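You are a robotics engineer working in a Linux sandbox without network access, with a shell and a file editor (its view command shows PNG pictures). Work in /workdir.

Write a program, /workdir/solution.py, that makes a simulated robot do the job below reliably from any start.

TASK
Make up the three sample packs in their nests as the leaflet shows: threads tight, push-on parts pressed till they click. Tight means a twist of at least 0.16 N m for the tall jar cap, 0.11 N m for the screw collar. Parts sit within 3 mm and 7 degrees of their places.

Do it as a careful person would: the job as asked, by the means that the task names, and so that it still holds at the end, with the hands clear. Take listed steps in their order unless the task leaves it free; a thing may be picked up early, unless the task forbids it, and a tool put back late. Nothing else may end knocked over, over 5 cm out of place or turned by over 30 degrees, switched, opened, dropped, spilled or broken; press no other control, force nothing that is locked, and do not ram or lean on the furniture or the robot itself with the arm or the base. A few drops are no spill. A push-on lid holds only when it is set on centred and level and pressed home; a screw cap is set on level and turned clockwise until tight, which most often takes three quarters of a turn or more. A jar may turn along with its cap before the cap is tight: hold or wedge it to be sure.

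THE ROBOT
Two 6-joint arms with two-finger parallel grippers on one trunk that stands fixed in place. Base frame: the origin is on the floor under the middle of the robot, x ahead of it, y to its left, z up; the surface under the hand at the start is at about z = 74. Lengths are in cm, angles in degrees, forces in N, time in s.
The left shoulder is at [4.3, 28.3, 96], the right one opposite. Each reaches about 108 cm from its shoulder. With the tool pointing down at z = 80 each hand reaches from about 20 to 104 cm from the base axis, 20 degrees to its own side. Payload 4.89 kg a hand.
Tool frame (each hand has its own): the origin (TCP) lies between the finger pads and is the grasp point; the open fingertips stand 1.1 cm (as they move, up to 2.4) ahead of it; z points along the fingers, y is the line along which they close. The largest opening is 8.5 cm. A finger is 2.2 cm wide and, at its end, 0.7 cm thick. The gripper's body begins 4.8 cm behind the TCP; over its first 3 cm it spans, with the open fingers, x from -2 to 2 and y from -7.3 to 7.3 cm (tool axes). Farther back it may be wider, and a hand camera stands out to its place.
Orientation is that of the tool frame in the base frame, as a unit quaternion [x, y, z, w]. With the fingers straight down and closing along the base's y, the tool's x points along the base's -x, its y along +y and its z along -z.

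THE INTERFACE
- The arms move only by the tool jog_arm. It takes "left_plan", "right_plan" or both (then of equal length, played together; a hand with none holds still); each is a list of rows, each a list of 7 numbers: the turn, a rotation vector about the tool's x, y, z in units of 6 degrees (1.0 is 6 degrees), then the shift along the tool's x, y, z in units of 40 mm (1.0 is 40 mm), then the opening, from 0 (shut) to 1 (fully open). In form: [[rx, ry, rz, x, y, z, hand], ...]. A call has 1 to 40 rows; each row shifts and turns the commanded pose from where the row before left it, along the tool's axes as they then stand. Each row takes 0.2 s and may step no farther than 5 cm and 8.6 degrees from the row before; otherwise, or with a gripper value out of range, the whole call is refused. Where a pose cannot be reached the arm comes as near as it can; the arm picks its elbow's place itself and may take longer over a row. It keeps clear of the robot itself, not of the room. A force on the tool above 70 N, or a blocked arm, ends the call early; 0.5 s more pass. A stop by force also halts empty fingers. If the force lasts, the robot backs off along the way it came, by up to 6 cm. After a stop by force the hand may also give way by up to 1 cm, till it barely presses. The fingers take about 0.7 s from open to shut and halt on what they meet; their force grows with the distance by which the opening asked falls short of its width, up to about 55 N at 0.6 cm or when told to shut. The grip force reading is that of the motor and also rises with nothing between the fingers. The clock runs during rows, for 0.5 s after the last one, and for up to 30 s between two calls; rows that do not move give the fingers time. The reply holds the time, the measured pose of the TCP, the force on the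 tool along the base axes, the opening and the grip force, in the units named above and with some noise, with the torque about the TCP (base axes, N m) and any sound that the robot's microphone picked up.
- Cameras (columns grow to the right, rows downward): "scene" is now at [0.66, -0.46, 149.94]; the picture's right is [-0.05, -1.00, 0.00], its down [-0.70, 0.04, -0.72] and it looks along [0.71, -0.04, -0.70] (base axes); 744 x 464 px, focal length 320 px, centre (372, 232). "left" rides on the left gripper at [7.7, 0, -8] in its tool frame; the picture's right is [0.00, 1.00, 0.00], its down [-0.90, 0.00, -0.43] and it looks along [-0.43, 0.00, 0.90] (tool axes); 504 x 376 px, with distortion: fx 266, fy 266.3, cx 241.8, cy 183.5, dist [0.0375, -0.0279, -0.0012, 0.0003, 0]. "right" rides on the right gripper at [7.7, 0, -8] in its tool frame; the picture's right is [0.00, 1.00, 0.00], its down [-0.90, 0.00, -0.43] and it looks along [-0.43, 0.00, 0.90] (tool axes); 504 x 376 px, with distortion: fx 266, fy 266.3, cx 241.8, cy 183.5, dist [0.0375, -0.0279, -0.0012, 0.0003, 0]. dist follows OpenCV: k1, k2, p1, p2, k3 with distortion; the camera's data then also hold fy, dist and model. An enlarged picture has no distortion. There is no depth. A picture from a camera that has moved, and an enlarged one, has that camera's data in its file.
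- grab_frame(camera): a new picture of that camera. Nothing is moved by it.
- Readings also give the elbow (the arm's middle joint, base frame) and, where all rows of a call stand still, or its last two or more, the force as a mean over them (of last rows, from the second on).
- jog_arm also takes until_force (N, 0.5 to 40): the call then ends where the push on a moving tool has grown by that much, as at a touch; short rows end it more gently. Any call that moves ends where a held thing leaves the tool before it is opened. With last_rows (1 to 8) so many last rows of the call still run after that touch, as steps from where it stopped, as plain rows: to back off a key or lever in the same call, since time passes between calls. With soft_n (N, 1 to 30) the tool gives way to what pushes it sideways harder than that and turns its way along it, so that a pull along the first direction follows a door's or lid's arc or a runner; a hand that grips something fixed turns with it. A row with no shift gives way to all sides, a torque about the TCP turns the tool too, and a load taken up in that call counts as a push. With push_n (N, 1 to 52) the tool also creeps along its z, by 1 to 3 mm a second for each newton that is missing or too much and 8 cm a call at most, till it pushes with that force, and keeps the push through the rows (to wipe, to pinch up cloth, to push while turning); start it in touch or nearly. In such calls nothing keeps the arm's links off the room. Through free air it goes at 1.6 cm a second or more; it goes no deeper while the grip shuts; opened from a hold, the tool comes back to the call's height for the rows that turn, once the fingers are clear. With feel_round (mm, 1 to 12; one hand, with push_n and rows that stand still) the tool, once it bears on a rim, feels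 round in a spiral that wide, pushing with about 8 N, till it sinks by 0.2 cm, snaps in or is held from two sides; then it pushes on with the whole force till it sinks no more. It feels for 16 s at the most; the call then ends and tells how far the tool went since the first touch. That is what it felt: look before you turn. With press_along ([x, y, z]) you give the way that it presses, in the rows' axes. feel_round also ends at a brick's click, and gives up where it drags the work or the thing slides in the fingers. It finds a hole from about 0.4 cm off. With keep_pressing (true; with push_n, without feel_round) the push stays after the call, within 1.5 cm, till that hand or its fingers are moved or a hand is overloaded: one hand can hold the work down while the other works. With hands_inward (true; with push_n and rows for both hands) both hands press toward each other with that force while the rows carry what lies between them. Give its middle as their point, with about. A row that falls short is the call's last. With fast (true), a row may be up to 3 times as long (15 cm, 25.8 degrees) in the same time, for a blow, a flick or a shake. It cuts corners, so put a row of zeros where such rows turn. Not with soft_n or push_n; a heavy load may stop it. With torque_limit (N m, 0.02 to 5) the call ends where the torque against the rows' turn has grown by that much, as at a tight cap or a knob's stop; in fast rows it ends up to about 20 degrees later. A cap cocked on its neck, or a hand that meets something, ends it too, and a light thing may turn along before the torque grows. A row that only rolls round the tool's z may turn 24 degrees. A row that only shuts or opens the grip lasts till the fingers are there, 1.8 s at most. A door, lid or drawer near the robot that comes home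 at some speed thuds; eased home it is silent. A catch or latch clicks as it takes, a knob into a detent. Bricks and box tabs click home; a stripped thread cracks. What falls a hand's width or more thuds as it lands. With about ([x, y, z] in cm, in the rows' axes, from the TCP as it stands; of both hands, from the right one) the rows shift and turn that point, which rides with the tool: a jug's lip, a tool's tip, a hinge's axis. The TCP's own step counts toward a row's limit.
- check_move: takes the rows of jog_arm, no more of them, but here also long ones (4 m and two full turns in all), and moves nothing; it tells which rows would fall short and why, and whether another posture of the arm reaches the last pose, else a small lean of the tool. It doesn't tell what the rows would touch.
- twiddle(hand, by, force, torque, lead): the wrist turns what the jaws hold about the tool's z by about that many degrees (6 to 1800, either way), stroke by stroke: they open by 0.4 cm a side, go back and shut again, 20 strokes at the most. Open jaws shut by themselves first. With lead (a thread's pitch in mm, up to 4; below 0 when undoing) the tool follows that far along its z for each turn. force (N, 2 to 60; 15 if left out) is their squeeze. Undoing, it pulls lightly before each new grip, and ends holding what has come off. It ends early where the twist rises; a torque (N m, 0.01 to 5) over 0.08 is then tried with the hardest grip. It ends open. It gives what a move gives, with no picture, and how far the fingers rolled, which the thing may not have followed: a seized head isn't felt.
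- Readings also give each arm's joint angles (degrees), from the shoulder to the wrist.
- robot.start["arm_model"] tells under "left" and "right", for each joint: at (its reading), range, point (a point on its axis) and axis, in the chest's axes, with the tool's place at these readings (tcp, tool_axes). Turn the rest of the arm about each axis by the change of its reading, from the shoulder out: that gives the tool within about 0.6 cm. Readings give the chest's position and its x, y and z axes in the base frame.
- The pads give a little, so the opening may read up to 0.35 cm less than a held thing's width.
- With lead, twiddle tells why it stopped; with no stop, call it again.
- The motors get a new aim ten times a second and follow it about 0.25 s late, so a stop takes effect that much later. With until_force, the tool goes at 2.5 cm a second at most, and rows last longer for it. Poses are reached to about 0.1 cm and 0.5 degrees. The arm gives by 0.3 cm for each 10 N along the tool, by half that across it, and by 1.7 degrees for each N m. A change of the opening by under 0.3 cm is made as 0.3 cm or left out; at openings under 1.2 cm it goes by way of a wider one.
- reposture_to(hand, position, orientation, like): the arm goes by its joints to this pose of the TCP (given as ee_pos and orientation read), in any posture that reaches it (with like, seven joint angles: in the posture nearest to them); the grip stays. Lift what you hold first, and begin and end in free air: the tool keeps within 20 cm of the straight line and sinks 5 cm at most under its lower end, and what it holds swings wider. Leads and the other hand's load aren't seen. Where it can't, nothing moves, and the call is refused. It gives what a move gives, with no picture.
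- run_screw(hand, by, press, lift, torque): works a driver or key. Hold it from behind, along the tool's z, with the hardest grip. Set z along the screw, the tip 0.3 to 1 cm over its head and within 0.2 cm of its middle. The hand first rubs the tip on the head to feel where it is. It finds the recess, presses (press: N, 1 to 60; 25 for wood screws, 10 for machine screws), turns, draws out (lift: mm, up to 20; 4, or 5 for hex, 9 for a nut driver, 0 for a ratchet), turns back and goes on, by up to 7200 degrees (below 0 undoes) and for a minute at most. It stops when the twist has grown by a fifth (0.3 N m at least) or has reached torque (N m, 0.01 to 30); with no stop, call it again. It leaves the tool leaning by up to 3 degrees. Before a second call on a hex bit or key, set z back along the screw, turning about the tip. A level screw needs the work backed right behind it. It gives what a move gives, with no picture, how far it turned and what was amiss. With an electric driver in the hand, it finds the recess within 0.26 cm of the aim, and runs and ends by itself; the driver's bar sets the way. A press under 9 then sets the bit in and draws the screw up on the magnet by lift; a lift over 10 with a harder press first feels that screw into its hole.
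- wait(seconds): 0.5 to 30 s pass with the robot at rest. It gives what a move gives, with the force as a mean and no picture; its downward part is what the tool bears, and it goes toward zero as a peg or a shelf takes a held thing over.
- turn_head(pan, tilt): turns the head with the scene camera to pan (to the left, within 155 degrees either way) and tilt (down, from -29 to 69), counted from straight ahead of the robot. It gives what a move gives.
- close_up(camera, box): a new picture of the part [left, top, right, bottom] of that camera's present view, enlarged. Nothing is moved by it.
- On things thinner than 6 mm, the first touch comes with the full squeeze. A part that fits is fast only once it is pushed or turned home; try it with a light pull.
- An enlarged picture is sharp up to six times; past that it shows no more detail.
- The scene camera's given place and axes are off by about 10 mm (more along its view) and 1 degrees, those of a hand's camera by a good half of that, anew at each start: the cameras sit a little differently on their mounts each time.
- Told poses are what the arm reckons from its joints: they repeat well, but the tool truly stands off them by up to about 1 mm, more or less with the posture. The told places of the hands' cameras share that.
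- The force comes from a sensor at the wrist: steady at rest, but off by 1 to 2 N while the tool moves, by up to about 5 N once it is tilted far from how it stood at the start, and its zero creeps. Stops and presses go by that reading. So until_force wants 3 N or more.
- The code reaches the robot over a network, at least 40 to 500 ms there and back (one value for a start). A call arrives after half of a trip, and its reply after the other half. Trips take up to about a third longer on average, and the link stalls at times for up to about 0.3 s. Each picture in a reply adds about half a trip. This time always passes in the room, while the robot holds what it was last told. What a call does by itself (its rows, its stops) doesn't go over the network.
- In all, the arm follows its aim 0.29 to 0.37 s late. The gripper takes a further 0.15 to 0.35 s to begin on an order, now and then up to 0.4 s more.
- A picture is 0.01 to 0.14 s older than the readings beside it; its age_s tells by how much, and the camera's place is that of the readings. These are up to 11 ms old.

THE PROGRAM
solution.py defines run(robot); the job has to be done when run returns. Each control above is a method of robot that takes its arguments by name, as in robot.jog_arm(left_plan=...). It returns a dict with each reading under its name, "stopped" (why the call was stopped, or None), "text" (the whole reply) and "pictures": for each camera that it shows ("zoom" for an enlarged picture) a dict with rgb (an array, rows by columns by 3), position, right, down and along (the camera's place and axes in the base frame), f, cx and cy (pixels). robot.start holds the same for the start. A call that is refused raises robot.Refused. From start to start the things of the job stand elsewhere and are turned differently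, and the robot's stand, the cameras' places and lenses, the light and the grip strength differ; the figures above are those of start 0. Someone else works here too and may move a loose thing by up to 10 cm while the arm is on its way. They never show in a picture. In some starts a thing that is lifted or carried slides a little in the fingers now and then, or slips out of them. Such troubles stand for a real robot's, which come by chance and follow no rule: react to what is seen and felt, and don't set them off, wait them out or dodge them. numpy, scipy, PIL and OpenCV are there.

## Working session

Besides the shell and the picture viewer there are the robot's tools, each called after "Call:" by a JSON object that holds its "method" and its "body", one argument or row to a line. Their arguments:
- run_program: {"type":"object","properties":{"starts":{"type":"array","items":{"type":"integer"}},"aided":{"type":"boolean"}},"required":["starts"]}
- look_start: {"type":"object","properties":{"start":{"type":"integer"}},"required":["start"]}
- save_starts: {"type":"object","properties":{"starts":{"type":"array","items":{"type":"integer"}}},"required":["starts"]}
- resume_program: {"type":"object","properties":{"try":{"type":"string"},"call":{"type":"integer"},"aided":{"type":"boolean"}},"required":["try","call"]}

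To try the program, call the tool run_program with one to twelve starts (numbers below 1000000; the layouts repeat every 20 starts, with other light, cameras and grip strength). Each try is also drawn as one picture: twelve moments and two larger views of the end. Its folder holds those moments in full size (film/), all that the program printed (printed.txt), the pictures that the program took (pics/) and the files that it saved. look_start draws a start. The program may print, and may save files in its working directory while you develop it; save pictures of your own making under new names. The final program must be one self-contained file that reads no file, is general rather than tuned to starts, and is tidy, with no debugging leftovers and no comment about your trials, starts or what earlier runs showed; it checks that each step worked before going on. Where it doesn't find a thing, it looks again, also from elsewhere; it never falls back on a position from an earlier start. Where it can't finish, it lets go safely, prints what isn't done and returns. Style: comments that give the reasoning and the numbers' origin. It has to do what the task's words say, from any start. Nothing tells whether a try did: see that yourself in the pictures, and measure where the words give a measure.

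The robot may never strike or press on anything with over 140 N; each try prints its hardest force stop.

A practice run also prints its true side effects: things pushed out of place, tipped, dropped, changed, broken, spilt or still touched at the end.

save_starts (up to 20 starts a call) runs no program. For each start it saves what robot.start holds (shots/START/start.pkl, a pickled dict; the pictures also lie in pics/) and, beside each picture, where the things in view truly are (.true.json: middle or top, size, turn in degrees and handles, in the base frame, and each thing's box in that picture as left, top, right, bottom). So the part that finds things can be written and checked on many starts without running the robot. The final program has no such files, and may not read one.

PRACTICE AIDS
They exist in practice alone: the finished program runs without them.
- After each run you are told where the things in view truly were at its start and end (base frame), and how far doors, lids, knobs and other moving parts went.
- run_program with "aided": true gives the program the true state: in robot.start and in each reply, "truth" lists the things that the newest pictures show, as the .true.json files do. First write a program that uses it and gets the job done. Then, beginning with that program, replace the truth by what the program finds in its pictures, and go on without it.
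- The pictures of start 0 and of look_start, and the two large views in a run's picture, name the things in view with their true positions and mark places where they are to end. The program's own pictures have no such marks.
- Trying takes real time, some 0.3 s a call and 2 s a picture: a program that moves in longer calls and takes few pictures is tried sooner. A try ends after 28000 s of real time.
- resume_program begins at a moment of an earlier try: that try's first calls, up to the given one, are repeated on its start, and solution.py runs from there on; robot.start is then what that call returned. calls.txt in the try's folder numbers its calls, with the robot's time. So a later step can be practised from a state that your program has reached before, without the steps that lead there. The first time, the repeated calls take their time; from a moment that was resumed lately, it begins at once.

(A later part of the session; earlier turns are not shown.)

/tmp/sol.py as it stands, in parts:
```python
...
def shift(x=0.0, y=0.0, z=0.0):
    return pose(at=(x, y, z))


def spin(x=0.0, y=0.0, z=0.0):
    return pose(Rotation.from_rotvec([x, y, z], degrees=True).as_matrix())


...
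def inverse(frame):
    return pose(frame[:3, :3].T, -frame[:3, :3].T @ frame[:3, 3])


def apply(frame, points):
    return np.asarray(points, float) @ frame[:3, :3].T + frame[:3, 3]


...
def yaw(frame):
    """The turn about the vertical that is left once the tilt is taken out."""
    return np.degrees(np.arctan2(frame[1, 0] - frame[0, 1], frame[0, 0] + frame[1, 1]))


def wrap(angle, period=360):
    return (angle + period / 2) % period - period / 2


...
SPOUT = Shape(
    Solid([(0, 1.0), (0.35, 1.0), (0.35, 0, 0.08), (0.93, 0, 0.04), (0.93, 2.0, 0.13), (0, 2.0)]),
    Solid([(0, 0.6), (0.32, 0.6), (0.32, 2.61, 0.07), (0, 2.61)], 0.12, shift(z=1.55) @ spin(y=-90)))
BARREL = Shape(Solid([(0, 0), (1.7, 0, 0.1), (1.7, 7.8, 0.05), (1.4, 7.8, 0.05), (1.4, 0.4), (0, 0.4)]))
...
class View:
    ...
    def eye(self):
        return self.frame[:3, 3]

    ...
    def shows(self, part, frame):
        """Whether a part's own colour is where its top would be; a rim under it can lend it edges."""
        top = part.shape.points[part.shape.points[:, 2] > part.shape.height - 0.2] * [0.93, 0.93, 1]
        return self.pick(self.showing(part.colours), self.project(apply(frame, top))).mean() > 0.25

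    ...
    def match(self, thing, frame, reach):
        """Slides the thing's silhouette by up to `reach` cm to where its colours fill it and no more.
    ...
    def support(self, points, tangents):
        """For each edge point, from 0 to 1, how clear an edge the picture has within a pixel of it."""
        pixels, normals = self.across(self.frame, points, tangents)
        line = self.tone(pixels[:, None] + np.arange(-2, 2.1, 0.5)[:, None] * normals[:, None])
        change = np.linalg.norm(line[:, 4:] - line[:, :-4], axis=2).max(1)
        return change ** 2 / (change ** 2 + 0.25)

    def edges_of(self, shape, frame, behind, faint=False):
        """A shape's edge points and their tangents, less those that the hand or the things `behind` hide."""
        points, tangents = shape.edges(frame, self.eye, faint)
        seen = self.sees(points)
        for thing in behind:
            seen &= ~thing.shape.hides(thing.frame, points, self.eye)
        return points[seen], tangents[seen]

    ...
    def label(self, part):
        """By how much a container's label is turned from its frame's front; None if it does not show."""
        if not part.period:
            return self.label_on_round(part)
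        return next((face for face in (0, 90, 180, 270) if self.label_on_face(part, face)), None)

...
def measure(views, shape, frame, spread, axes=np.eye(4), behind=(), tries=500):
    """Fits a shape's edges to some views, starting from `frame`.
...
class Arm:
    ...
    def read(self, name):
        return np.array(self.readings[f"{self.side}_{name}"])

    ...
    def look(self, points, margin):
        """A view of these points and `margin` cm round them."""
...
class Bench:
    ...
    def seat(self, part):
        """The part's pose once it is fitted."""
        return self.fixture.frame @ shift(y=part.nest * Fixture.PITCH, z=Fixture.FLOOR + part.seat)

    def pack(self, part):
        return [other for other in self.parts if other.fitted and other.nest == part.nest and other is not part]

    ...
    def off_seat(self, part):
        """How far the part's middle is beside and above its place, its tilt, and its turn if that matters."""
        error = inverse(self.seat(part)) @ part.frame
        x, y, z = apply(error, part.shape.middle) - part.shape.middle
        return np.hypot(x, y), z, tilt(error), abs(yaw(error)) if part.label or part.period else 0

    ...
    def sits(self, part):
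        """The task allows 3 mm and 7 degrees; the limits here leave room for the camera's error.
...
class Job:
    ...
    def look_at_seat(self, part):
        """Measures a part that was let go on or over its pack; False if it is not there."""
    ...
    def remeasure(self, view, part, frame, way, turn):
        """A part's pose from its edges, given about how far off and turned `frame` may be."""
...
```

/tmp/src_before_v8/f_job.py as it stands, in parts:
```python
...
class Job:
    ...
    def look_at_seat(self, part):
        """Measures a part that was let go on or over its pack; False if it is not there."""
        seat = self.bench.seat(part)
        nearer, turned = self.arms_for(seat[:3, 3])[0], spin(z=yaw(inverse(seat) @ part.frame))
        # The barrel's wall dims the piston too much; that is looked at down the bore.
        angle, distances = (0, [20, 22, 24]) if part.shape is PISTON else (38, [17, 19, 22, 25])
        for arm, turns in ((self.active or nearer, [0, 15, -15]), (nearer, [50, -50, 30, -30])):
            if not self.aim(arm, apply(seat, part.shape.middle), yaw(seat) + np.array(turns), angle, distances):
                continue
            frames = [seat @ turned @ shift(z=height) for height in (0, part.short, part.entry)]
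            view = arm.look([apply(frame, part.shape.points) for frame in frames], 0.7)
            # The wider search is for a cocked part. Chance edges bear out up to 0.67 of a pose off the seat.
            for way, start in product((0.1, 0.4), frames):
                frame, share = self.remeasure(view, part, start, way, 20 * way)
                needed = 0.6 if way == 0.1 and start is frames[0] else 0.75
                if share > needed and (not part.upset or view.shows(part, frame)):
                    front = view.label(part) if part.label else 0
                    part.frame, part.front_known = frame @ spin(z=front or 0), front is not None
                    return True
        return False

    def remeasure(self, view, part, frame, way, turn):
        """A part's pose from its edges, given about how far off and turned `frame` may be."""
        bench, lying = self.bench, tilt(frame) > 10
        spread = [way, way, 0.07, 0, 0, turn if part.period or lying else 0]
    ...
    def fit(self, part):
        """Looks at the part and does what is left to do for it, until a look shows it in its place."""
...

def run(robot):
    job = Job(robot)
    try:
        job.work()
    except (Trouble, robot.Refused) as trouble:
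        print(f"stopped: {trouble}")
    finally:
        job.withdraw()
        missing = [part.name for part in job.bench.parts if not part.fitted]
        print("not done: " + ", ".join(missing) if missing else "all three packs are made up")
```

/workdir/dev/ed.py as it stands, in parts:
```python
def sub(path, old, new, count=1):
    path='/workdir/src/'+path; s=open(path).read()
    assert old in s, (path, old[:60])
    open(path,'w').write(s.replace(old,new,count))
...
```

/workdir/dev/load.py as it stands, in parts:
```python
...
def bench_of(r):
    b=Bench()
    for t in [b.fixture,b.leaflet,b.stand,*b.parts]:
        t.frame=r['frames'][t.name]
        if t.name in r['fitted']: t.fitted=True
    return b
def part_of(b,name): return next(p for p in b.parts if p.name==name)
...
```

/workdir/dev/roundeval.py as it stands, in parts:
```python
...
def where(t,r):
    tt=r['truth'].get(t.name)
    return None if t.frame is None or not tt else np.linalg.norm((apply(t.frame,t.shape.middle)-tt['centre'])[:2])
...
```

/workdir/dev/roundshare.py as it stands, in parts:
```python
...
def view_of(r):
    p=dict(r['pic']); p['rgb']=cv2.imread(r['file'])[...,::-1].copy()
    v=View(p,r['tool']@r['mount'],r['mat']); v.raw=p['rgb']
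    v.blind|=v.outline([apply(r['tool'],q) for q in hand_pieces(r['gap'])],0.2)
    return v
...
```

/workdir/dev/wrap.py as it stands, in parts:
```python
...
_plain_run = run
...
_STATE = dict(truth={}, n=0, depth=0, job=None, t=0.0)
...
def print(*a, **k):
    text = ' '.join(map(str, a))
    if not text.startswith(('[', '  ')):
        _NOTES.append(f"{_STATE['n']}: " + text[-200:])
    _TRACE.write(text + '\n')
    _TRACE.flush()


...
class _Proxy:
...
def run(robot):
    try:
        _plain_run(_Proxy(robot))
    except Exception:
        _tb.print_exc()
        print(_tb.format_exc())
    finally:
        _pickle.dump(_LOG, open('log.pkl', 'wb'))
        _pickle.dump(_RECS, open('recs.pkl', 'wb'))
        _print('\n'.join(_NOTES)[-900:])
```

View /tmp/a.png

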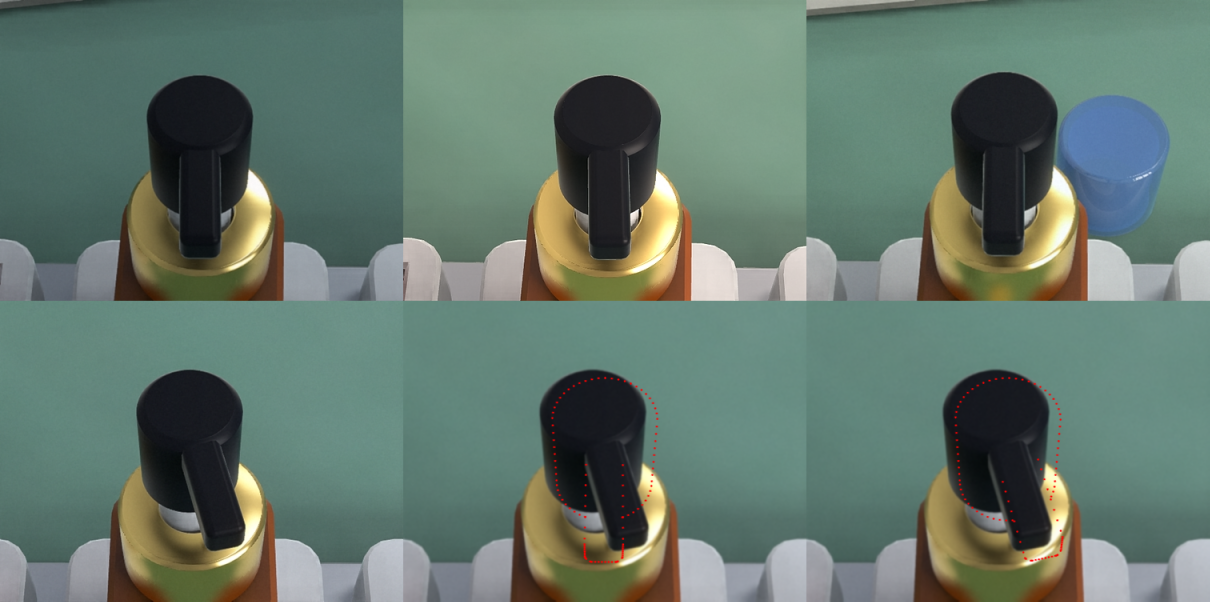

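```bash
cd /workdir; cat > dev/spouteval.py <<'E'
exec(open('/workdir/dev/roundshare.py').read().split('NAMES=')[0])
R=[r for r in pickle.load(open('/tmp/seats.pkl','rb')) if r['part']=='spout head' and r['truth']['spout head']['tilt']<5 and r['truth']['spout head']['centre'][2]>85]
def one(r):
    v=view_of(r); b=bench_of(r); p=part_of(b,'spout head'); seat=b.seat(p); true=r['truth'][p.name]['yaw']+90
    behind=[b.fixture,*b.pack(p)]; sp=[.1,.1,.15,1.5,1.5,2]
    t0=time.process_time()
    out=[]
    for off in (0,2):
        S=[(v.match(p,seat@spin(z=a),0.6)[1],a) for a in range(off,360,4)]
        a=max(S)[1]; rival=max(s for s,x in S if abs(wrap(x-a))>10)
        f,share=measure([v],p.shape,seat@spin(z=a),sp,behind=behind)
        out+= [wrap(a+yaw(seat)-true),max(S)[0],max(S)[0]-rival,wrap(yaw(f)-true),share]
    t1=time.process_time()
    M=[measure([v],p.shape,seat@spin(z=a),[*sp[:5],4],behind=behind) for a in range(3,360,10)]
    f,share=max(M,key=lambda m:m[1]); rival=max(s for g,s in M if abs(wrap(yaw(g)-yaw(f)))>7)
    out+=[wrap(yaw(f)-true),share,share-rival,t1-t0,time.process_time()-t1]
    return out
if __name__=='__main__':
    with Pool(2) as pool: O=np.array(pool.map(one,R,2))
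    print(len(O))
    for n,c in zip('sil_err score margin fit_err share sil_err score margin fit_err share multi_err share margin t_sil t_multi'.split(),O.T): print('%-10s'%n,np.round(np.quantile(c,[0,.05,.5,.95,1]),2))
    for r,o in zip(R,O):
        if abs(r['truth']['spout head']['yaw']+90)>2.5: print(r['run'][-14:],np.round(o,2))
E
export OPENBLAS_NUM_THREADS=1; time python3 dev/spouteval.py; cat dev/faults.py
```

```text
52
sil_err    [-1.92 -1.64 -0.55  1.15  1.56]
score      [0.87 0.87 0.88 0.91 0.93]
margin     [0.13 0.14 0.16 0.17 0.18]
fit_err    [-0.53 -0.49  0.12  0.68  0.95]
share      [0.93 0.98 1.   1.   1.  ]
sil_err    [-2.2  -1.99  1.    2.05  2.06]
score      [0.86 0.86 0.88 0.89 0.9 ]
margin     [0.13 0.13 0.14 0.16 0.16]
fit_err    [-0.55 -0.46  0.13  0.71  0.97]
share      [0.93 0.98 1.   1.   1.  ]
multi_err  [-0.53 -0.47  0.13  0.7   0.93]
share      [0.93 0.99 1.   1.   1.  ]
margin     [0.13 0.17 0.2  0.23 0.25]
t_sil      [2.23 2.51 2.92 3.26 3.33]
t_multi    [2.31 2.48 2.94 3.3  3.38]
ns/021_start18 [ 1.21  0.87  0.14  0.14  1.   -0.79  0.88  0.15  0.13  1.    0.15  1.    0.17  2.86  2.98]
47_start711157 [ 1.56  0.88  0.13  0.26  0.93 -0.44  0.89  0.16  0.23  0.93  0.2   0.93  0.13  2.56  2.7 ]

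# ---- dev: the second calibration fails once; one call is refused while a part is carried
_cal0, _lineup0, _F = Job.calibrate, Job.line_up, dict(cal=0, line=0)


def _cal(self, arm):
    _cal0(self, arm)
    _F['cal'] += 1
    if _F['cal'] == 2:
        raise Trouble("forced calibration fault")


def _lineup(self, arm, goal):
    _F['line'] += 1
    if _F['line'] == 4:
        arm.jog([[0, 0, 0, 9, 0, 0]])
    return _lineup0(self, arm, goal)


Job.calibrate, Job.line_up = _cal, _lineup
real	2m39.110s
user	5m7.592s
sys	0m1.183s
```

```bash
cd /workdir; cat dev/resume.py dev/resume.txt; cat dev/replay.py; sed -n '330,342p' runs/047_start711157/calls.txt | cut -c1-160
```

```text
# ---- dev: takes up an earlier try at a call, with the state that it had; /workdir/dev/resume.txt: RUN CALL PART[,PART..] [upset]
def _resumed(robot):
    g = {}
    exec(open('/workdir/dev/replay.py').read().split('def source')[0], g)
    d, n, names, *flags = open('/workdir/dev/resume.txt').read().split()
    d, n = '/workdir/runs/' + d, int(n)
    f = g['Fake'](d)
    now, robot.start = robot.start, f.start
    job = Job(robot)
    job.readings.update(now)
    _STATE['n'] = n
    b = job.bench
    k = [m for (m, c) in sorted(f.files) if c == 'scene' and m > 0 and f.log[m][0] == 'grab_frame'][0]
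    pic = f.fill(k)['pictures']['scene']
    recs = [r for r in _pickle.load(open(d + '/recs.pkl', 'rb')) if r['n'] <= n]
    b.read_layout(View(pic, camera_frame(pic)))
    job.scene_error = shift(*(recs[-1]['frames']['fixture'] - b.fixture.frame)[:2, 3])
    b.mat[:] = 0
    b.read_layout(View(pic, job.scene_error @ camera_frame(pic)))
    for t in [b.fixture, b.leaflet, b.stand, *b.parts]:
        t.frame = recs[-1]['frames'][t.name]
        if t.name in recs[-1]['fitted']:
            t.fitted = True
    if b.dip_pump.fitted or 'empty' in flags:
        b.stand.shape = STAND
    for arm in job.arms:
        r = [r for r in recs if r['side'] == arm.side]
        arm.mount = r[-1]['mount']
        p = dict(r[0]['pic'], rgb=cv2.imread(f.files[r[0]['n'], 'zoom'])[..., ::-1].copy())
        arm.mat = View(p, np.eye(4)).mat
        arm.opening = min(round(float(arm.read('finger_gap')), 1), OPEN)
    job.active = next(a for a in job.arms if a.side == recs[-1]['side'])
    other = next(a for a in job.arms if a is not job.active)
    other.move([other.parking])
    for i, name in enumerate(names.split(',')):
        if name == 'check':
            job.check_barrel()
            continue
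        part = next(p for p in b.parts if p.name.endswith(name))
        part.upset = 'upset' in flags and i == 0
        job.fit(part)
    job.withdraw()


_plain_run = _resumed
029_start67 1053 overcap,check
"""replay(run_dir, src=None, hooks=fn, upto=N): feeds a run's replies to a program again."""
import pickle, cv2, glob, os, io, contextlib, numpy as np
class Stop(BaseException): pass
class Fake:
    class Refused(Exception): pass
    def __init__(s, d, upto=None):
        s.d, s.log, s.n, s.upto = d, pickle.load(open(d + '/log.pkl', 'rb')), 0, upto
        s.truth = {}
        files = sorted((f for f in glob.glob(d + '/pics/*.png') if not os.path.basename(f).startswith('000')), key=lambda f: int(os.path.basename(f).split('_')[0]))
        shots = [(n, k) for n, l in enumerate(s.log) if n and not isinstance(l[2], str) for k in l[2]['pictures']]
        if len(files) != len(shots): print('pictures', len(files), len(shots))
        s.files = dict(zip(shots, files)); s.files.update({(0, k): f'{d}/pics/000_{k}.png' for k in ('left', 'right', 'scene')})
        s.start = s.fill(0)
    def fill(s, n):
        r = s.log[n][2]
        if isinstance(r, str): raise s.Refused(r)
        r = dict(r); r['pictures'] = {k: dict(p) for k, p in r['pictures'].items()}
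        for k, p in r['pictures'].items():
            p['rgb'] = cv2.imread(s.files[n, k])[..., ::-1].copy()
        for t in r.get('truth') or []: s.truth[t['name']] = t
        return r
    def __getattr__(s, name):
        def call(**kw):
            s.n += 1
            if s.n >= len(s.log) or (s.upto and s.n > s.upto) or s.log[s.n][0] != name: raise Stop(s.n, name)
            return s.fill(s.n)
        return call
def source(d):
    s = open(d + '/solution.py').read()
    a = s.split('# ======================= development wrapper')[0]
    return a + ("\n# ---- dev:" + s.split("\n# ---- dev:", 1)[1] if "\n# ---- dev:" in s else "")
def replay(d, hooks=None, upto=None, src=None):
    g = {'__name__': 'sol'}
    import sys, types
    m = types.ModuleType('sol'); sys.modules['sol'] = m; g = m.__dict__
    exec(compile(src or source(d), d + '/solution.py', 'exec'), g)
    robot = Fake(d, upto)
    job = g['Job'](robot)
    if hooks: hooks(g, robot, job)
    try: job.work()
    except (Stop, Exception) as e: print('replay stopped', repr(e))
    return g, robot, job
def tap(cls, name, fn):
    inner = getattr(cls, name)
    def outer(*a, **k):
        r = inner(*a, **k); fn(r, *a, **k); return r
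    setattr(cls, name, outer)
def collect(d, out=None):
    """All hand views of a run with the state at that time: for offline perception work."""
    import copy, sys
    if os.path.exists(d + '/recs.pkl'):
        f = Fake(d); recs = [dict(r, run=d, file=f.files[r['n'], 'zoom']) for r in pickle.load(open(d + '/recs.pkl', 'rb'))]
        pickle.dump(recs, open(d + '/views.pkl', 'wb'))
        return recs
    recs = []
    def hooks(g, robot, job):
        def got(view, arm, *a, **k):
            f = sys._getframe(2); callers = []
            part = None
            while f and f.f_code.co_name != 'work':
                callers.append(f.f_code.co_name)
                if part is None and 'part' in f.f_locals and f.f_locals['part'] is not None: part = f.f_locals['part'].name
                f = f.f_back
            b = job.bench
            recs.append(dict(run=d, n=robot.n, file=robot.files[robot.n, 'zoom'], side=arm.side, tool=arm.frame, mount=arm.mount.copy(), gap=float(arm.read('finger_gap')), callers=callers, part=part,
                  pic=robot.log[robot.n][2]['pictures']['zoom'], truth=copy.deepcopy(robot.truth), fresh=[t['name'] for t in robot.log[robot.n][2].get('truth') or []], hold=arm.hold if arm.load else None,
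                  frames={t.name: (None if t.frame is None else t.frame.copy()) for t in [b.fixture, b.leaflet, b.stand, *b.parts]},
                  fitted=[p.name for p in b.parts if p.fitted]))
        tap(g['Arm'], 'look', got)
    with contextlib.redirect_stdout(io.StringIO()):
        replay(d, hooks)
    pickle.dump(recs, open(d + '/views.pkl', 'wb'))
    return recs
if __name__ == '__main__':
    import sys
    for d in sys.argv[1:]:
        if not os.path.exists(d + '/views.pkl'): print(d, len(collect(d)))
330 623.3 s jog_arm
331 625.7 s jog_arm
332 628.1 s jog_arm
333 629.2 s jog_arm
334 631.0 s jog_arm
335 632.6 s jog_arm
336 634.0 s jog_arm
337 636.5 s jog_arm
338 636.6 s close_up
339 641.6 s jog_arm
340 646.2 s jog_arm
341 646.4 s close_up
342 650.9 s jog_arm
```

```bash
cd /workdir; python3 - <<'E'
exec(open('/workdir/dev/ed.py').read())
sub('f_job.py','''            view = arm.look([apply(frame, part.shape.points) for frame in frames], 0.7)
''','''            view = arm.look([apply(frame, part.shape.points) for frame in frames], 0.7)
            if part.shape is SPOUT:
                # It can turn in the fingers, and its round body fits at any turn; the silhouette finds the nose.
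                nose = max(range(0, 360, 5), key=lambda a: view.match(part, frames[0] @ spin(z=a), 1.0)[1])
                frames = [frame @ spin(z=nose) for frame in frames]
''')
E
sed -i "s/        part.upset = 'upset' in flags and i == 0/        part.upset = 'upset' in flags and i == 0\n        part.home = 'home' in flags and i == 0/" dev/resume.py
echo "047_start711157 338 head home" > dev/resume.txt; dev/mk.sh dev/resume.py
```

```text
2146 solution.py
```

Call:
{"method": "resume_program", "body": {
  "try": "047_start711157",
  "call": 338,
  "aided": true
}}

```text
start 711157: the program ran to its end; ended at 673 s after 16 calls; force stops 0; side effects: none; picture: runs/048_start711157/film.png
truly, at the start (base frame, cm): square jar middle [56.1, 35.8, 76.3], turned 42.0 degrees; refill pod middle [78.1, -5.1, 76.2], turned -91.0 degrees; sealing disc middle [77.6, 24.8, 75.0], turned -73.0 degrees; square bottle middle [47.9, -10.7, 78.0], turned -67.0 degrees; dip tube pump middle [65.4, -33.4, 79.2], turned -121.0 degrees; airless barrel middle [55.5, -50.9, 77.9], turned 31.0 degrees; follower piston middle [57.6, -32.6, 74.8], turned 122.0 degrees; tall jar cap middle [67.2, 22.2, 75.5], turned 157.0 degrees; screw collar middle [60.6, -14.9, 74.9], turned 179.0 degrees; spout head middle [77.8, -14.0, 75.0], turned -86.0 degrees; airless pump middle [87.2, -35.6, 75.8], turned 44.0 degrees; airless actuator middle [43.7, 14.3, 74.8], turned -80.0 degrees; blue overcap middle [84.1, 32.3, 75.5], turned 157.0 degrees; dip tube stand middle [65.4, -33.4, 77.6], turned -121.0 degrees
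truly, at the end (base frame, cm): square jar middle [68.5, 9.6, 77.7], turned -92.0 degrees; refill pod middle [68.5, 9.6, 78.2], turned -78.0 degrees; sealing disc middle [68.6, 9.5, 80.8], turned -88.0 degrees; square bottle middle [68.5, 1.0, 79.4], turned -90.0 degrees; dip tube pump middle [68.5, 1.1, 81.4], turned -108.0 degrees; airless barrel middle [68.5, -7.6, 79.3], turned -89.0 degrees; tall jar cap middle [68.5, 9.6, 80.7], turned -30.0 degrees; screw collar middle [68.5, 1.0, 83.0], turned -158.0 degrees; spout head middle [67.7, 1.1, 86.0], turned -90.0 degrees; airless pump middle [68.5, -7.6, 84.1], turned 58.0 degrees; airless actuator middle [43.7, 14.3, 74.8], turned -80.0 degrees; blue overcap middle [84.1, 32.3, 75.5], turned 157.0 degrees
```

```bash
cd /workdir; cut -c1-220 runs/048_start711157/trace.txt; python3 - <<'E'
import pickle
L=pickle.load(open('/workdir/runs/048_start711157/log.pkl','rb'))
for i,(n,k,r) in enumerate(L):
    if isinstance(r,dict) and 'right_wrist_torque' in r:
        print(i,n,r['right_force'],r['right_wrist_torque'],r['right_finger_gap'],[(t['name'][:6],t['yaw']) for t in r.get('truth') or [] if t['name'] in('spout head','screw collar','dip tube pump','square bottle')])
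E
```

```text
[ 339  639.5] fit =========== spout head
[ 341  642.0]     measure -> share 0.93 moved [0.1  0.21 0.07] [-0.02  0.78  0.07]
[ 341  642.0]   look_at_seat -> True spout head at [67.66  0.99 86.08] yaw 14 tilt 1 ERR [-0.04  0.09  0.08] yaw 0 truetilt 0 off seat [ 0.25  0.07  0.78 14.75]
[ 341  642.0]   plan -> left final=True pick yaw -1 slant 1 put yaw -15 slant 0 tilt 0 open 3.5 goal [68.36  0.99 85.  ]
[ 344  653.5]     measure -> share 0.92 moved [-0.09 -0.11 -0.03] [-0.02 -0.23 -0.5 ]
[ 346  657.0]     jog 5 {'until_force': 8} z 87.91 F [0.0, 0.1, 0.4] Tz -0.01 gap 3.53  
[ 348  659.8]   take -> spout head at [67.56  0.89 86.04] yaw 14 tilt 1 ERR [-0.14 -0.01  0.04] yaw -0 truetilt 0 gap 1.87 hold [  0.04   0.01   2.89  -0.19   0.07 -14.84]
[ 353  667.0]     measure -> share 0.98 moved [-0.02  0.1   0.07] [-0.16  1.17 -0.45]
[ 353  667.0]   look_at_seat -> True spout head at [67.51  1.1  86.09] yaw -1 tilt 1 ERR [-0.19 -0.    0.09] yaw -1 truetilt 0 off seat [0.1  0.07 1.18 0.23]
[ 353  667.0] fit -> spout head fitted=True
0 start [1.1, 0.0, -0.5] [0.01, 0.15, 0.0] 8.5 [('square', -90.0), ('dip tu', -94.0), ('screw ', -158.0), ('spout ', -76.0)]
1 jog_arm [1.3, -0.2, -0.3] [0.03, 0.19, 0.01] 8.5 [('square', -90.0), ('dip tu', -94.0), ('screw ', -158.0), ('spout ', -76.0)]
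2 jog_arm [1.0, 0.1, -0.5] [-0.01, 0.15, 0.01] 8.5 [('square', -90.0), ('dip tu', -94.0), ('screw ', -158.0), ('spout ', -76.0)]
4 jog_arm [0.7, 1.0, -0.5] [-0.14, 0.12, 0.01] 8.5 [('square', -90.0), ('dip tu', -94.0), ('screw ', -158.0), ('spout ', -76.0)]
5 jog_arm [0.0, 0.9, -0.7] [-0.1, 0.02, 0.0] 8.5 [('square', -90.0), ('dip tu', -94.0), ('screw ', -158.0), ('spout ', -76.0)]
7 jog_arm [0.1, 1.1, -0.6] [-0.15, 0.02, 0.01] 8.5 [('square', -90.0), ('dip tu', -94.0), ('screw ', -158.0), ('spout ', -76.0)]
8 jog_arm [-0.1, 1.0, -0.6] [-0.13, -0.01, 0.0] 8.5 [('square', -90.0), ('dip tu', -94.0), ('screw ', -158.0), ('spout ', -76.0)]
9 jog_arm [0.0, 1.3, -0.5] [-0.17, 0.0, 0.0] 8.5 [('square', -90.0), ('dip tu', -94.0), ('screw ', -158.0), ('spout ', -76.0)]
10 jog_arm [-0.1, 1.0, -0.4] [-0.14, 0.0, 0.0] 8.5 [('square', -90.0), ('dip tu', -94.0), ('screw ', -158.0), ('spout ', -76.0)]
11 jog_arm [-0.2, 1.1, -0.6] [-0.15, -0.02, 0.0] 8.5 [('square', -90.0), ('dip tu', -108.0), ('screw ', -158.0), ('spout ', -90.0)]
12 jog_arm [-0.2, 1.1, -0.4] [-0.15, -0.02, 0.0] 8.5 [('square', -90.0), ('dip tu', -108.0), ('screw ', -158.0), ('spout ', -90.0)]
13 jog_arm [-0.3, 0.9, -0.6] [-0.11, -0.03, 0.0] 8.5 [('square', -90.0), ('dip tu', -108.0), ('screw ', -158.0), ('spout ', -90.0)]
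14 jog_arm [0.0, 1.0, -0.6] [-0.13, 0.02, 0.0] 8.5 [('square', -90.0), ('dip tu', -108.0), ('screw ', -158.0), ('spout ', -90.0)]
16 jog_arm [0.4, 1.3, -0.4] [-0.18, 0.06, 0.0] 8.5 [('square', -90.0), ('dip tu', -108.0), ('screw ', -158.0), ('spout ', -90.0)]
```

```bash
cd /workdir; cat > dev/seateval.py <<'E'
exec(open('/workdir/dev/roundshare.py').read().split('NAMES=')[0])
ZS={'square jar':77.7,'refill pod':78.2,'sealing disc':80.75,'tall jar cap':80.65,'square bottle':79.4,'dip tube pump':81.4,'screw collar':83.0,'spout head':86.0,'airless barrel':79.3,'follower piston':76.6,'airless pump':84.1,'airless actuator':85.9,'blue overcap':85.8}
class FakeArm:
    def __init__(s,v): s.v=v
    def look(s,*a): return s.v
def judge(r,v,change):
    job=Job.__new__(Job); job.bench=b=bench_of(r); p=part_of(b,r['part']); job.active=FakeArm(v)
    job.arms_for=lambda spot:[job.active]; calls=[]
    job.aim=lambda *a:not calls and not calls.append(1)
    seat=b.seat(p); p.fitted=False; p.home=True; p.frame=seat@inverse(change); p.label=()
    b.seat=lambda part:seat@inverse(change) if part is p else Bench.seat(b,part)
    found=job.look_at_seat(p)
    return 'lost' if not found else 'sits' if b.sits(p) else 'off'
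def cases(p):
    yield 'true',np.eye(4)
    for z in (0.4,0.7): yield f'up{z}',shift(z=z)
    rad=np.linalg.norm(p.shape.points[:,:2],axis=1).max() if p.shape is not SPOUT else 0.9
    for a in (8,12):
        for d in (0,90,180,270): yield f'tilt{a}',spin(z=d)@shift(rad*.8,0,p.entry*0)@spin(y=a)@shift(-rad*.8,0,0)@spin(z=-d)
def one(r):
    v=view_of(r); p=part_of(Bench(),r['part'])
    return [(r['part'],n,judge(r,v,c)) for n,c in cases(p)]
if __name__=='__main__':
    R=[r for r in pickle.load(open('/tmp/seats.pkl','rb')) if r['part'] in r['fresh'] and r['part'] not in r['fitted'] and r['truth'][r['part']]['tilt']<2 and abs(r['truth'][r['part']]['centre'][2]-ZS[r['part']])<0.16 and r['run'].split('/')[-1][:3]>=sys.argv[1]]
    with Pool(2) as pool: O=sum(pool.map(one,R,2),[])
    C=collections.defaultdict(collections.Counter)
    for p,n,o in O: C[p,n][o]+=1
    for p in ZS: print('%-17s'%p,*['%s %d/%d/%d |'%(n,C[p,n]['sits'],C[p,n]['off'],C[p,n]['lost']) for n in ('true','up0.4','up0.7','tilt8','tilt12')])
    print('sits/off/lost')
E
export OPENBLAS_NUM_THREADS=1; time python3 dev/seateval.py 043
```

```text
Still running in the background as job /tmp/bash_jobs.1000/e1885b8e9c79 (pid 14090).
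```

```bash
cat /tmp/bash_jobs.1000/e1885b8e9c79/stdout /tmp/bash_jobs.1000/e1885b8e9c79/stderr
```

```text
square jar        true 24/0/0 | up0.4 7/17/0 | up0.7 3/0/21 | tilt8 22/28/46 | tilt12 0/17/79 |
refill pod        true 24/0/0 | up0.4 0/24/0 | up0.7 10/14/0 | tilt8 2/92/2 | tilt12 0/69/27 |
sealing disc      true 24/0/1 | up0.4 0/25/0 | up0.7 0/19/6 | tilt8 23/67/10 | tilt12 4/57/39 |
tall jar cap      true 24/0/0 | up0.4 0/24/0 | up0.7 0/24/0 | tilt8 54/42/0 | tilt12 0/96/0 |
square bottle     true 24/0/0 | up0.4 1/23/0 | up0.7 5/0/19 | tilt8 2/45/49 | tilt12 0/10/86 |
dip tube pump     true 24/0/0 | up0.4 0/24/0 | up0.7 0/24/0 | tilt8 7/74/15 | tilt12 1/36/59 |
screw collar      true 24/0/0 | up0.4 1/23/0 | up0.7 7/17/0 | tilt8 39/57/0 | tilt12 20/75/1 |
spout head        true 23/1/0 | up0.4 0/24/0 | up0.7 0/24/0 | tilt8 28/68/0 | tilt12 65/31/0 |
airless barrel    true 24/0/0 | up0.4 21/3/0 | up0.7 1/0/23 | tilt8 1/36/59 | tilt12 0/8/88 |
follower piston   true 23/0/0 | up0.4 4/19/0 | up0.7 0/19/4 | tilt8 91/0/1 | tilt12 0/1/91 |
airless pump      true 24/0/0 | up0.4 0/24/0 | up0.7 0/24/0 | tilt8 2/94/0 | tilt12 4/92/0 |
airless actuator  true 24/0/0 | up0.4 0/24/0 | up0.7 0/24/0 | tilt8 61/35/0 | tilt12 37/54/5 |
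blue overcap      true 24/0/0 | up0.4 0/24/0 | up0.7 21/3/0 | tilt8 46/50/0 | tilt12 24/71/1 |
sits/off/lost

real	11m49.031s
user	22m50.987s
sys	0m3.299s
```

```bash
cd /workdir; cat > dev/seatfits.py <<'E'
exec(open('/workdir/dev/seateval.py').read().split('def one')[0])
def fits(r,v,change):
    job=Job.__new__(Job); job.bench=b=bench_of(r); p=part_of(b,r['part'])
    seat=b.seat(p); p.fitted=False; p.home=True; p.frame=seat@inverse(change); p.label=()
    b.seat=lambda part:seat@inverse(change) if part is p else Bench.seat(b,part)
    s=b.seat(p); out=[]
    for way,h in product((0.1,0.4),(0,p.short,p.entry)):
        p.frame=s
        f,share=job.remeasure(v,p,s@shift(z=h),way,20*way)
        e=v.edges_of(p.shape,f,[b.fixture,*b.pack(p)]); sup=v.support(*e) if len(e[0]) else np.zeros(1)
        p.frame=f; out.append((share,sup.mean(),len(sup),*b.off_seat(p),b.sits(p)))
    return out
def one(r):
    v=view_of(r); p=part_of(Bench(),r['part'])
    C=list(cases(p)) if r['run'].split('/')[-1][:3]=='045' else [('true',np.eye(4))]
    return [(r['part'],n,np.array(fits(r,v,c),float),r['run'],r['n']) for n,c in C]
if __name__=='__main__':
    R=[r for r in pickle.load(open('/tmp/seats.pkl','rb')) if r['part'] in r['fresh'] and r['part'] not in r['fitted'] and r['truth'][r['part']]['tilt']<2 and abs(r['truth'][r['part']]['centre'][2]-ZS[r['part']])<0.16 and (r['part']!='spout head' or abs(r['truth'][r['part']]['yaw']+90)<3)]
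    with Pool(2) as pool: O=sum(pool.map(one,R,2),[])
    pickle.dump(O,open('/tmp/seatfits.pkl','wb')); print(len(O))
E
export OPENBLAS_NUM_THREADS=1; time python3 dev/seatfits.py
```

```text
Still running in the background as job /tmp/bash_jobs.1000/649d0f1c1070 (pid 14170).
```

```bash
cat /tmp/bash_jobs.1000/649d0f1c1070/stdout /tmp/bash_jobs.1000/649d0f1c1070/stderr; cat > /tmp/rules.py <<'E'
import pickle,numpy as np,collections
O=pickle.load(open('/tmp/seatfits.pkl','rb'))
P=list(dict.fromkeys(o[0] for o in O))
print('true: seat share quantiles, and best non-sitting rival minus seat share')
for p in P:
    F=np.array([o[2] for o in O if o[0]==p and o[1]=='true'])
    riv=np.where(F[:,1:,-1]==0,F[:,1:,0],0).max(1)
    print('%-17s n=%d'%(p,len(F)),np.quantile(F[:,0,0],[0,.05,.5]).round(2),np.quantile(riv-F[:,0,0],[.5,.95,1]).round(2))
def old(F):
    for i,f in enumerate(F):
        if f[0]>(0.6 if i==0 else 0.75): return 'sits' if f[-1] else 'off'
    return 'lost'
def best(m):
    def rule(F):
        s=F[:,0]-np.r_[0,[m]*5]; s[F[:,0]<=np.r_[.6,[.75]*5]]=-9
        i=s.argmax()
        return 'lost' if s[i]<-5 else 'sits' if F[i,-1] else 'off'
    return rule
for name,rule in (('old',old),('m.15',best(.15)),('m.1',best(.1)),('m.05',best(.05))):
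    C=collections.defaultdict(collections.Counter)
    for p,n,F,*_ in O: C[n][rule(F)]+=1
    print(name,*['%s %d/%d/%d |'%(n,c['sits'],c['off'],c['lost']) for n,c in C.items()])
E
python3 /tmp/rules.py
```

```text
2332

real	12m29.661s
user	24m24.306s
sys	0m5.371s
true: seat share quantiles, and best non-sitting rival minus seat share
square jar        n=67 [0.81 0.83 0.88] [-0.43 -0.06 -0.04]
square bottle     n=64 [0.72 0.74 0.81] [-0.31 -0.07  0.01]
airless barrel    n=76 [0.63 0.71 0.83] [-0.26  0.13  0.19]
refill pod        n=57 [0.96 0.97 0.99] [-0.72 -0.64 -0.24]
dip tube pump     n=54 [0.9  0.92 0.95] [-0.44 -0.37 -0.32]
follower piston   n=52 [1. 1. 1.] [-0.08 -0.01  0.  ]
sealing disc      n=58 [0.59 0.66 0.83] [-0.83 -0.66 -0.59]
screw collar      n=53 [0.75 0.8  0.89] [-0.55 -0.44 -0.21]
airless pump      n=58 [0.78 0.81 0.88] [-0.64 -0.47 -0.34]
tall jar cap      n=57 [0.84 0.89 0.93] [-0.51 -0.42 -0.37]
spout head        n=50 [0.98 0.99 1.  ] [-1.   -0.09 -0.07]
airless actuator  n=60 [0.87 0.89 0.94] [-0.26 -0.19 -0.12]
blue overcap      n=66 [0.79 0.82 0.88] [-0.45 -0.35 -0.28]
old true 771/0/1 | up0.4 14/142/0 | up0.7 24/97/35 | tilt8 192/346/86 | tilt12 74/313/237 |
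m.15 true 768/3/1 | up0.4 10/146/0 | up0.7 6/115/35 | tilt8 131/407/86 | tilt12 29/358/237 |
m.1 true 767/4/1 | up0.4 8/148/0 | up0.7 6/115/35 | tilt8 110/428/86 | tilt12 13/374/237 |
m.05 true 766/5/1 | up0.4 6/150/0 | up0.7 6/115/35 | tilt8 98/440/86 | tilt12 6/381/237 |
```

```bash
cd /workdir; python3 - <<'E'
exec(open('/workdir/dev/ed.py').read())
sub('f_job.py','''            # The wider search is for a cocked part. Chance edges bear out up to 0.67 of a pose off the seat.
            for way, start in product((0.1, 0.4), frames):
                frame, share = self.remeasure(view, part, start, way, 20 * way)
                needed = 0.6 if way == 0.1 and start is frames[0] else 0.75
                if share > needed and (not part.upset or view.shows(part, frame)):
                    front = view.label(part) if part.label else 0
                    part.frame, part.front_known = frame @ spin(z=front or 0), front is not None
                    return True
        return False
''','''            # The wider search is for a cocked part.
            fits = [self.remeasure(view, part, start, way, 20 * way) for way, start in product((0.1, 0.4), frames)]
            seated, *others = [(frame, share * (not part.upset or view.shows(part, frame))) for frame, share in fits]
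            frame, share = max(others, key=lambda fit: fit[1])
            # Chance edges bear out up to 0.67 of a pose off the seat, and more where they show through the barrel.
            if share < max(0.75, seated[1] + (0.25 if part.shape is BARREL else 0.08)):
                frame, share = seated
            if share > 0.6:
                front = view.label(part) if part.label else 0
                part.frame, part.front_known = frame @ spin(z=front or 0), front is not None
                return True
        return False
''')
s=open('/workdir/dev/wrap.py').read()
s=s.replace('''        _plain_run(_Proxy(robot))
''','''        proxy = _Proxy(robot)
        _plain_run(proxy)
        _verdict(proxy)
''').replace('''def run(robot):
    try:''','''_ZS = {'square jar': 77.7, 'refill pod': 78.2, 'sealing disc': 80.75, 'tall jar cap': 80.65, 'square bottle': 79.4, 'dip tube pump': 81.4, 'screw collar': 83.0,
       'spout head': 86.0, 'airless barrel': 79.3, 'follower piston': 76.6, 'airless pump': 84.1, 'airless actuator': 85.9, 'blue overcap': 85.8}


def _verdict(proxy):
    proxy.grab_frame(camera='scene')
    T, b, bad = _STATE['truth'], _STATE['job'].bench, []
    if not T:
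        return
    for p in b.parts:
        t = T[p.name]
        want = apply(b.seat(p), (-0.85 * (p.shape is SPOUT), 0, 0))
        if abs(t['centre'][2] - _ZS[p.name]) > 0.17 or t['tilt'] > 3 or np.linalg.norm((want - t['centre'])[:2]) > 0.6 or (p.label or p.period) and abs(t['yaw'] + 90) > 4.5:
            bad.append(f"{p.name} {t['centre']} yaw {t['yaw']} tilt {t['tilt']}")
    print('TRUE END:', bad or 'all in place')


def run(robot):
    try:''')
open('/workdir/dev/wrap.py','w').write(s)
E
awk 'length>120' src/*.py; sed -i 's/\[r for r in pickle.load(open(.\/tmp\/seats.pkl.,.rb.)) if r\[.part.\] in r\[.fresh.\] and r\[.part.\] not in r\[.fitted.\] and r\[.truth.\]/&/' dev/seateval.py; dev/mk.sh
```

```text
2121 solution.py
```

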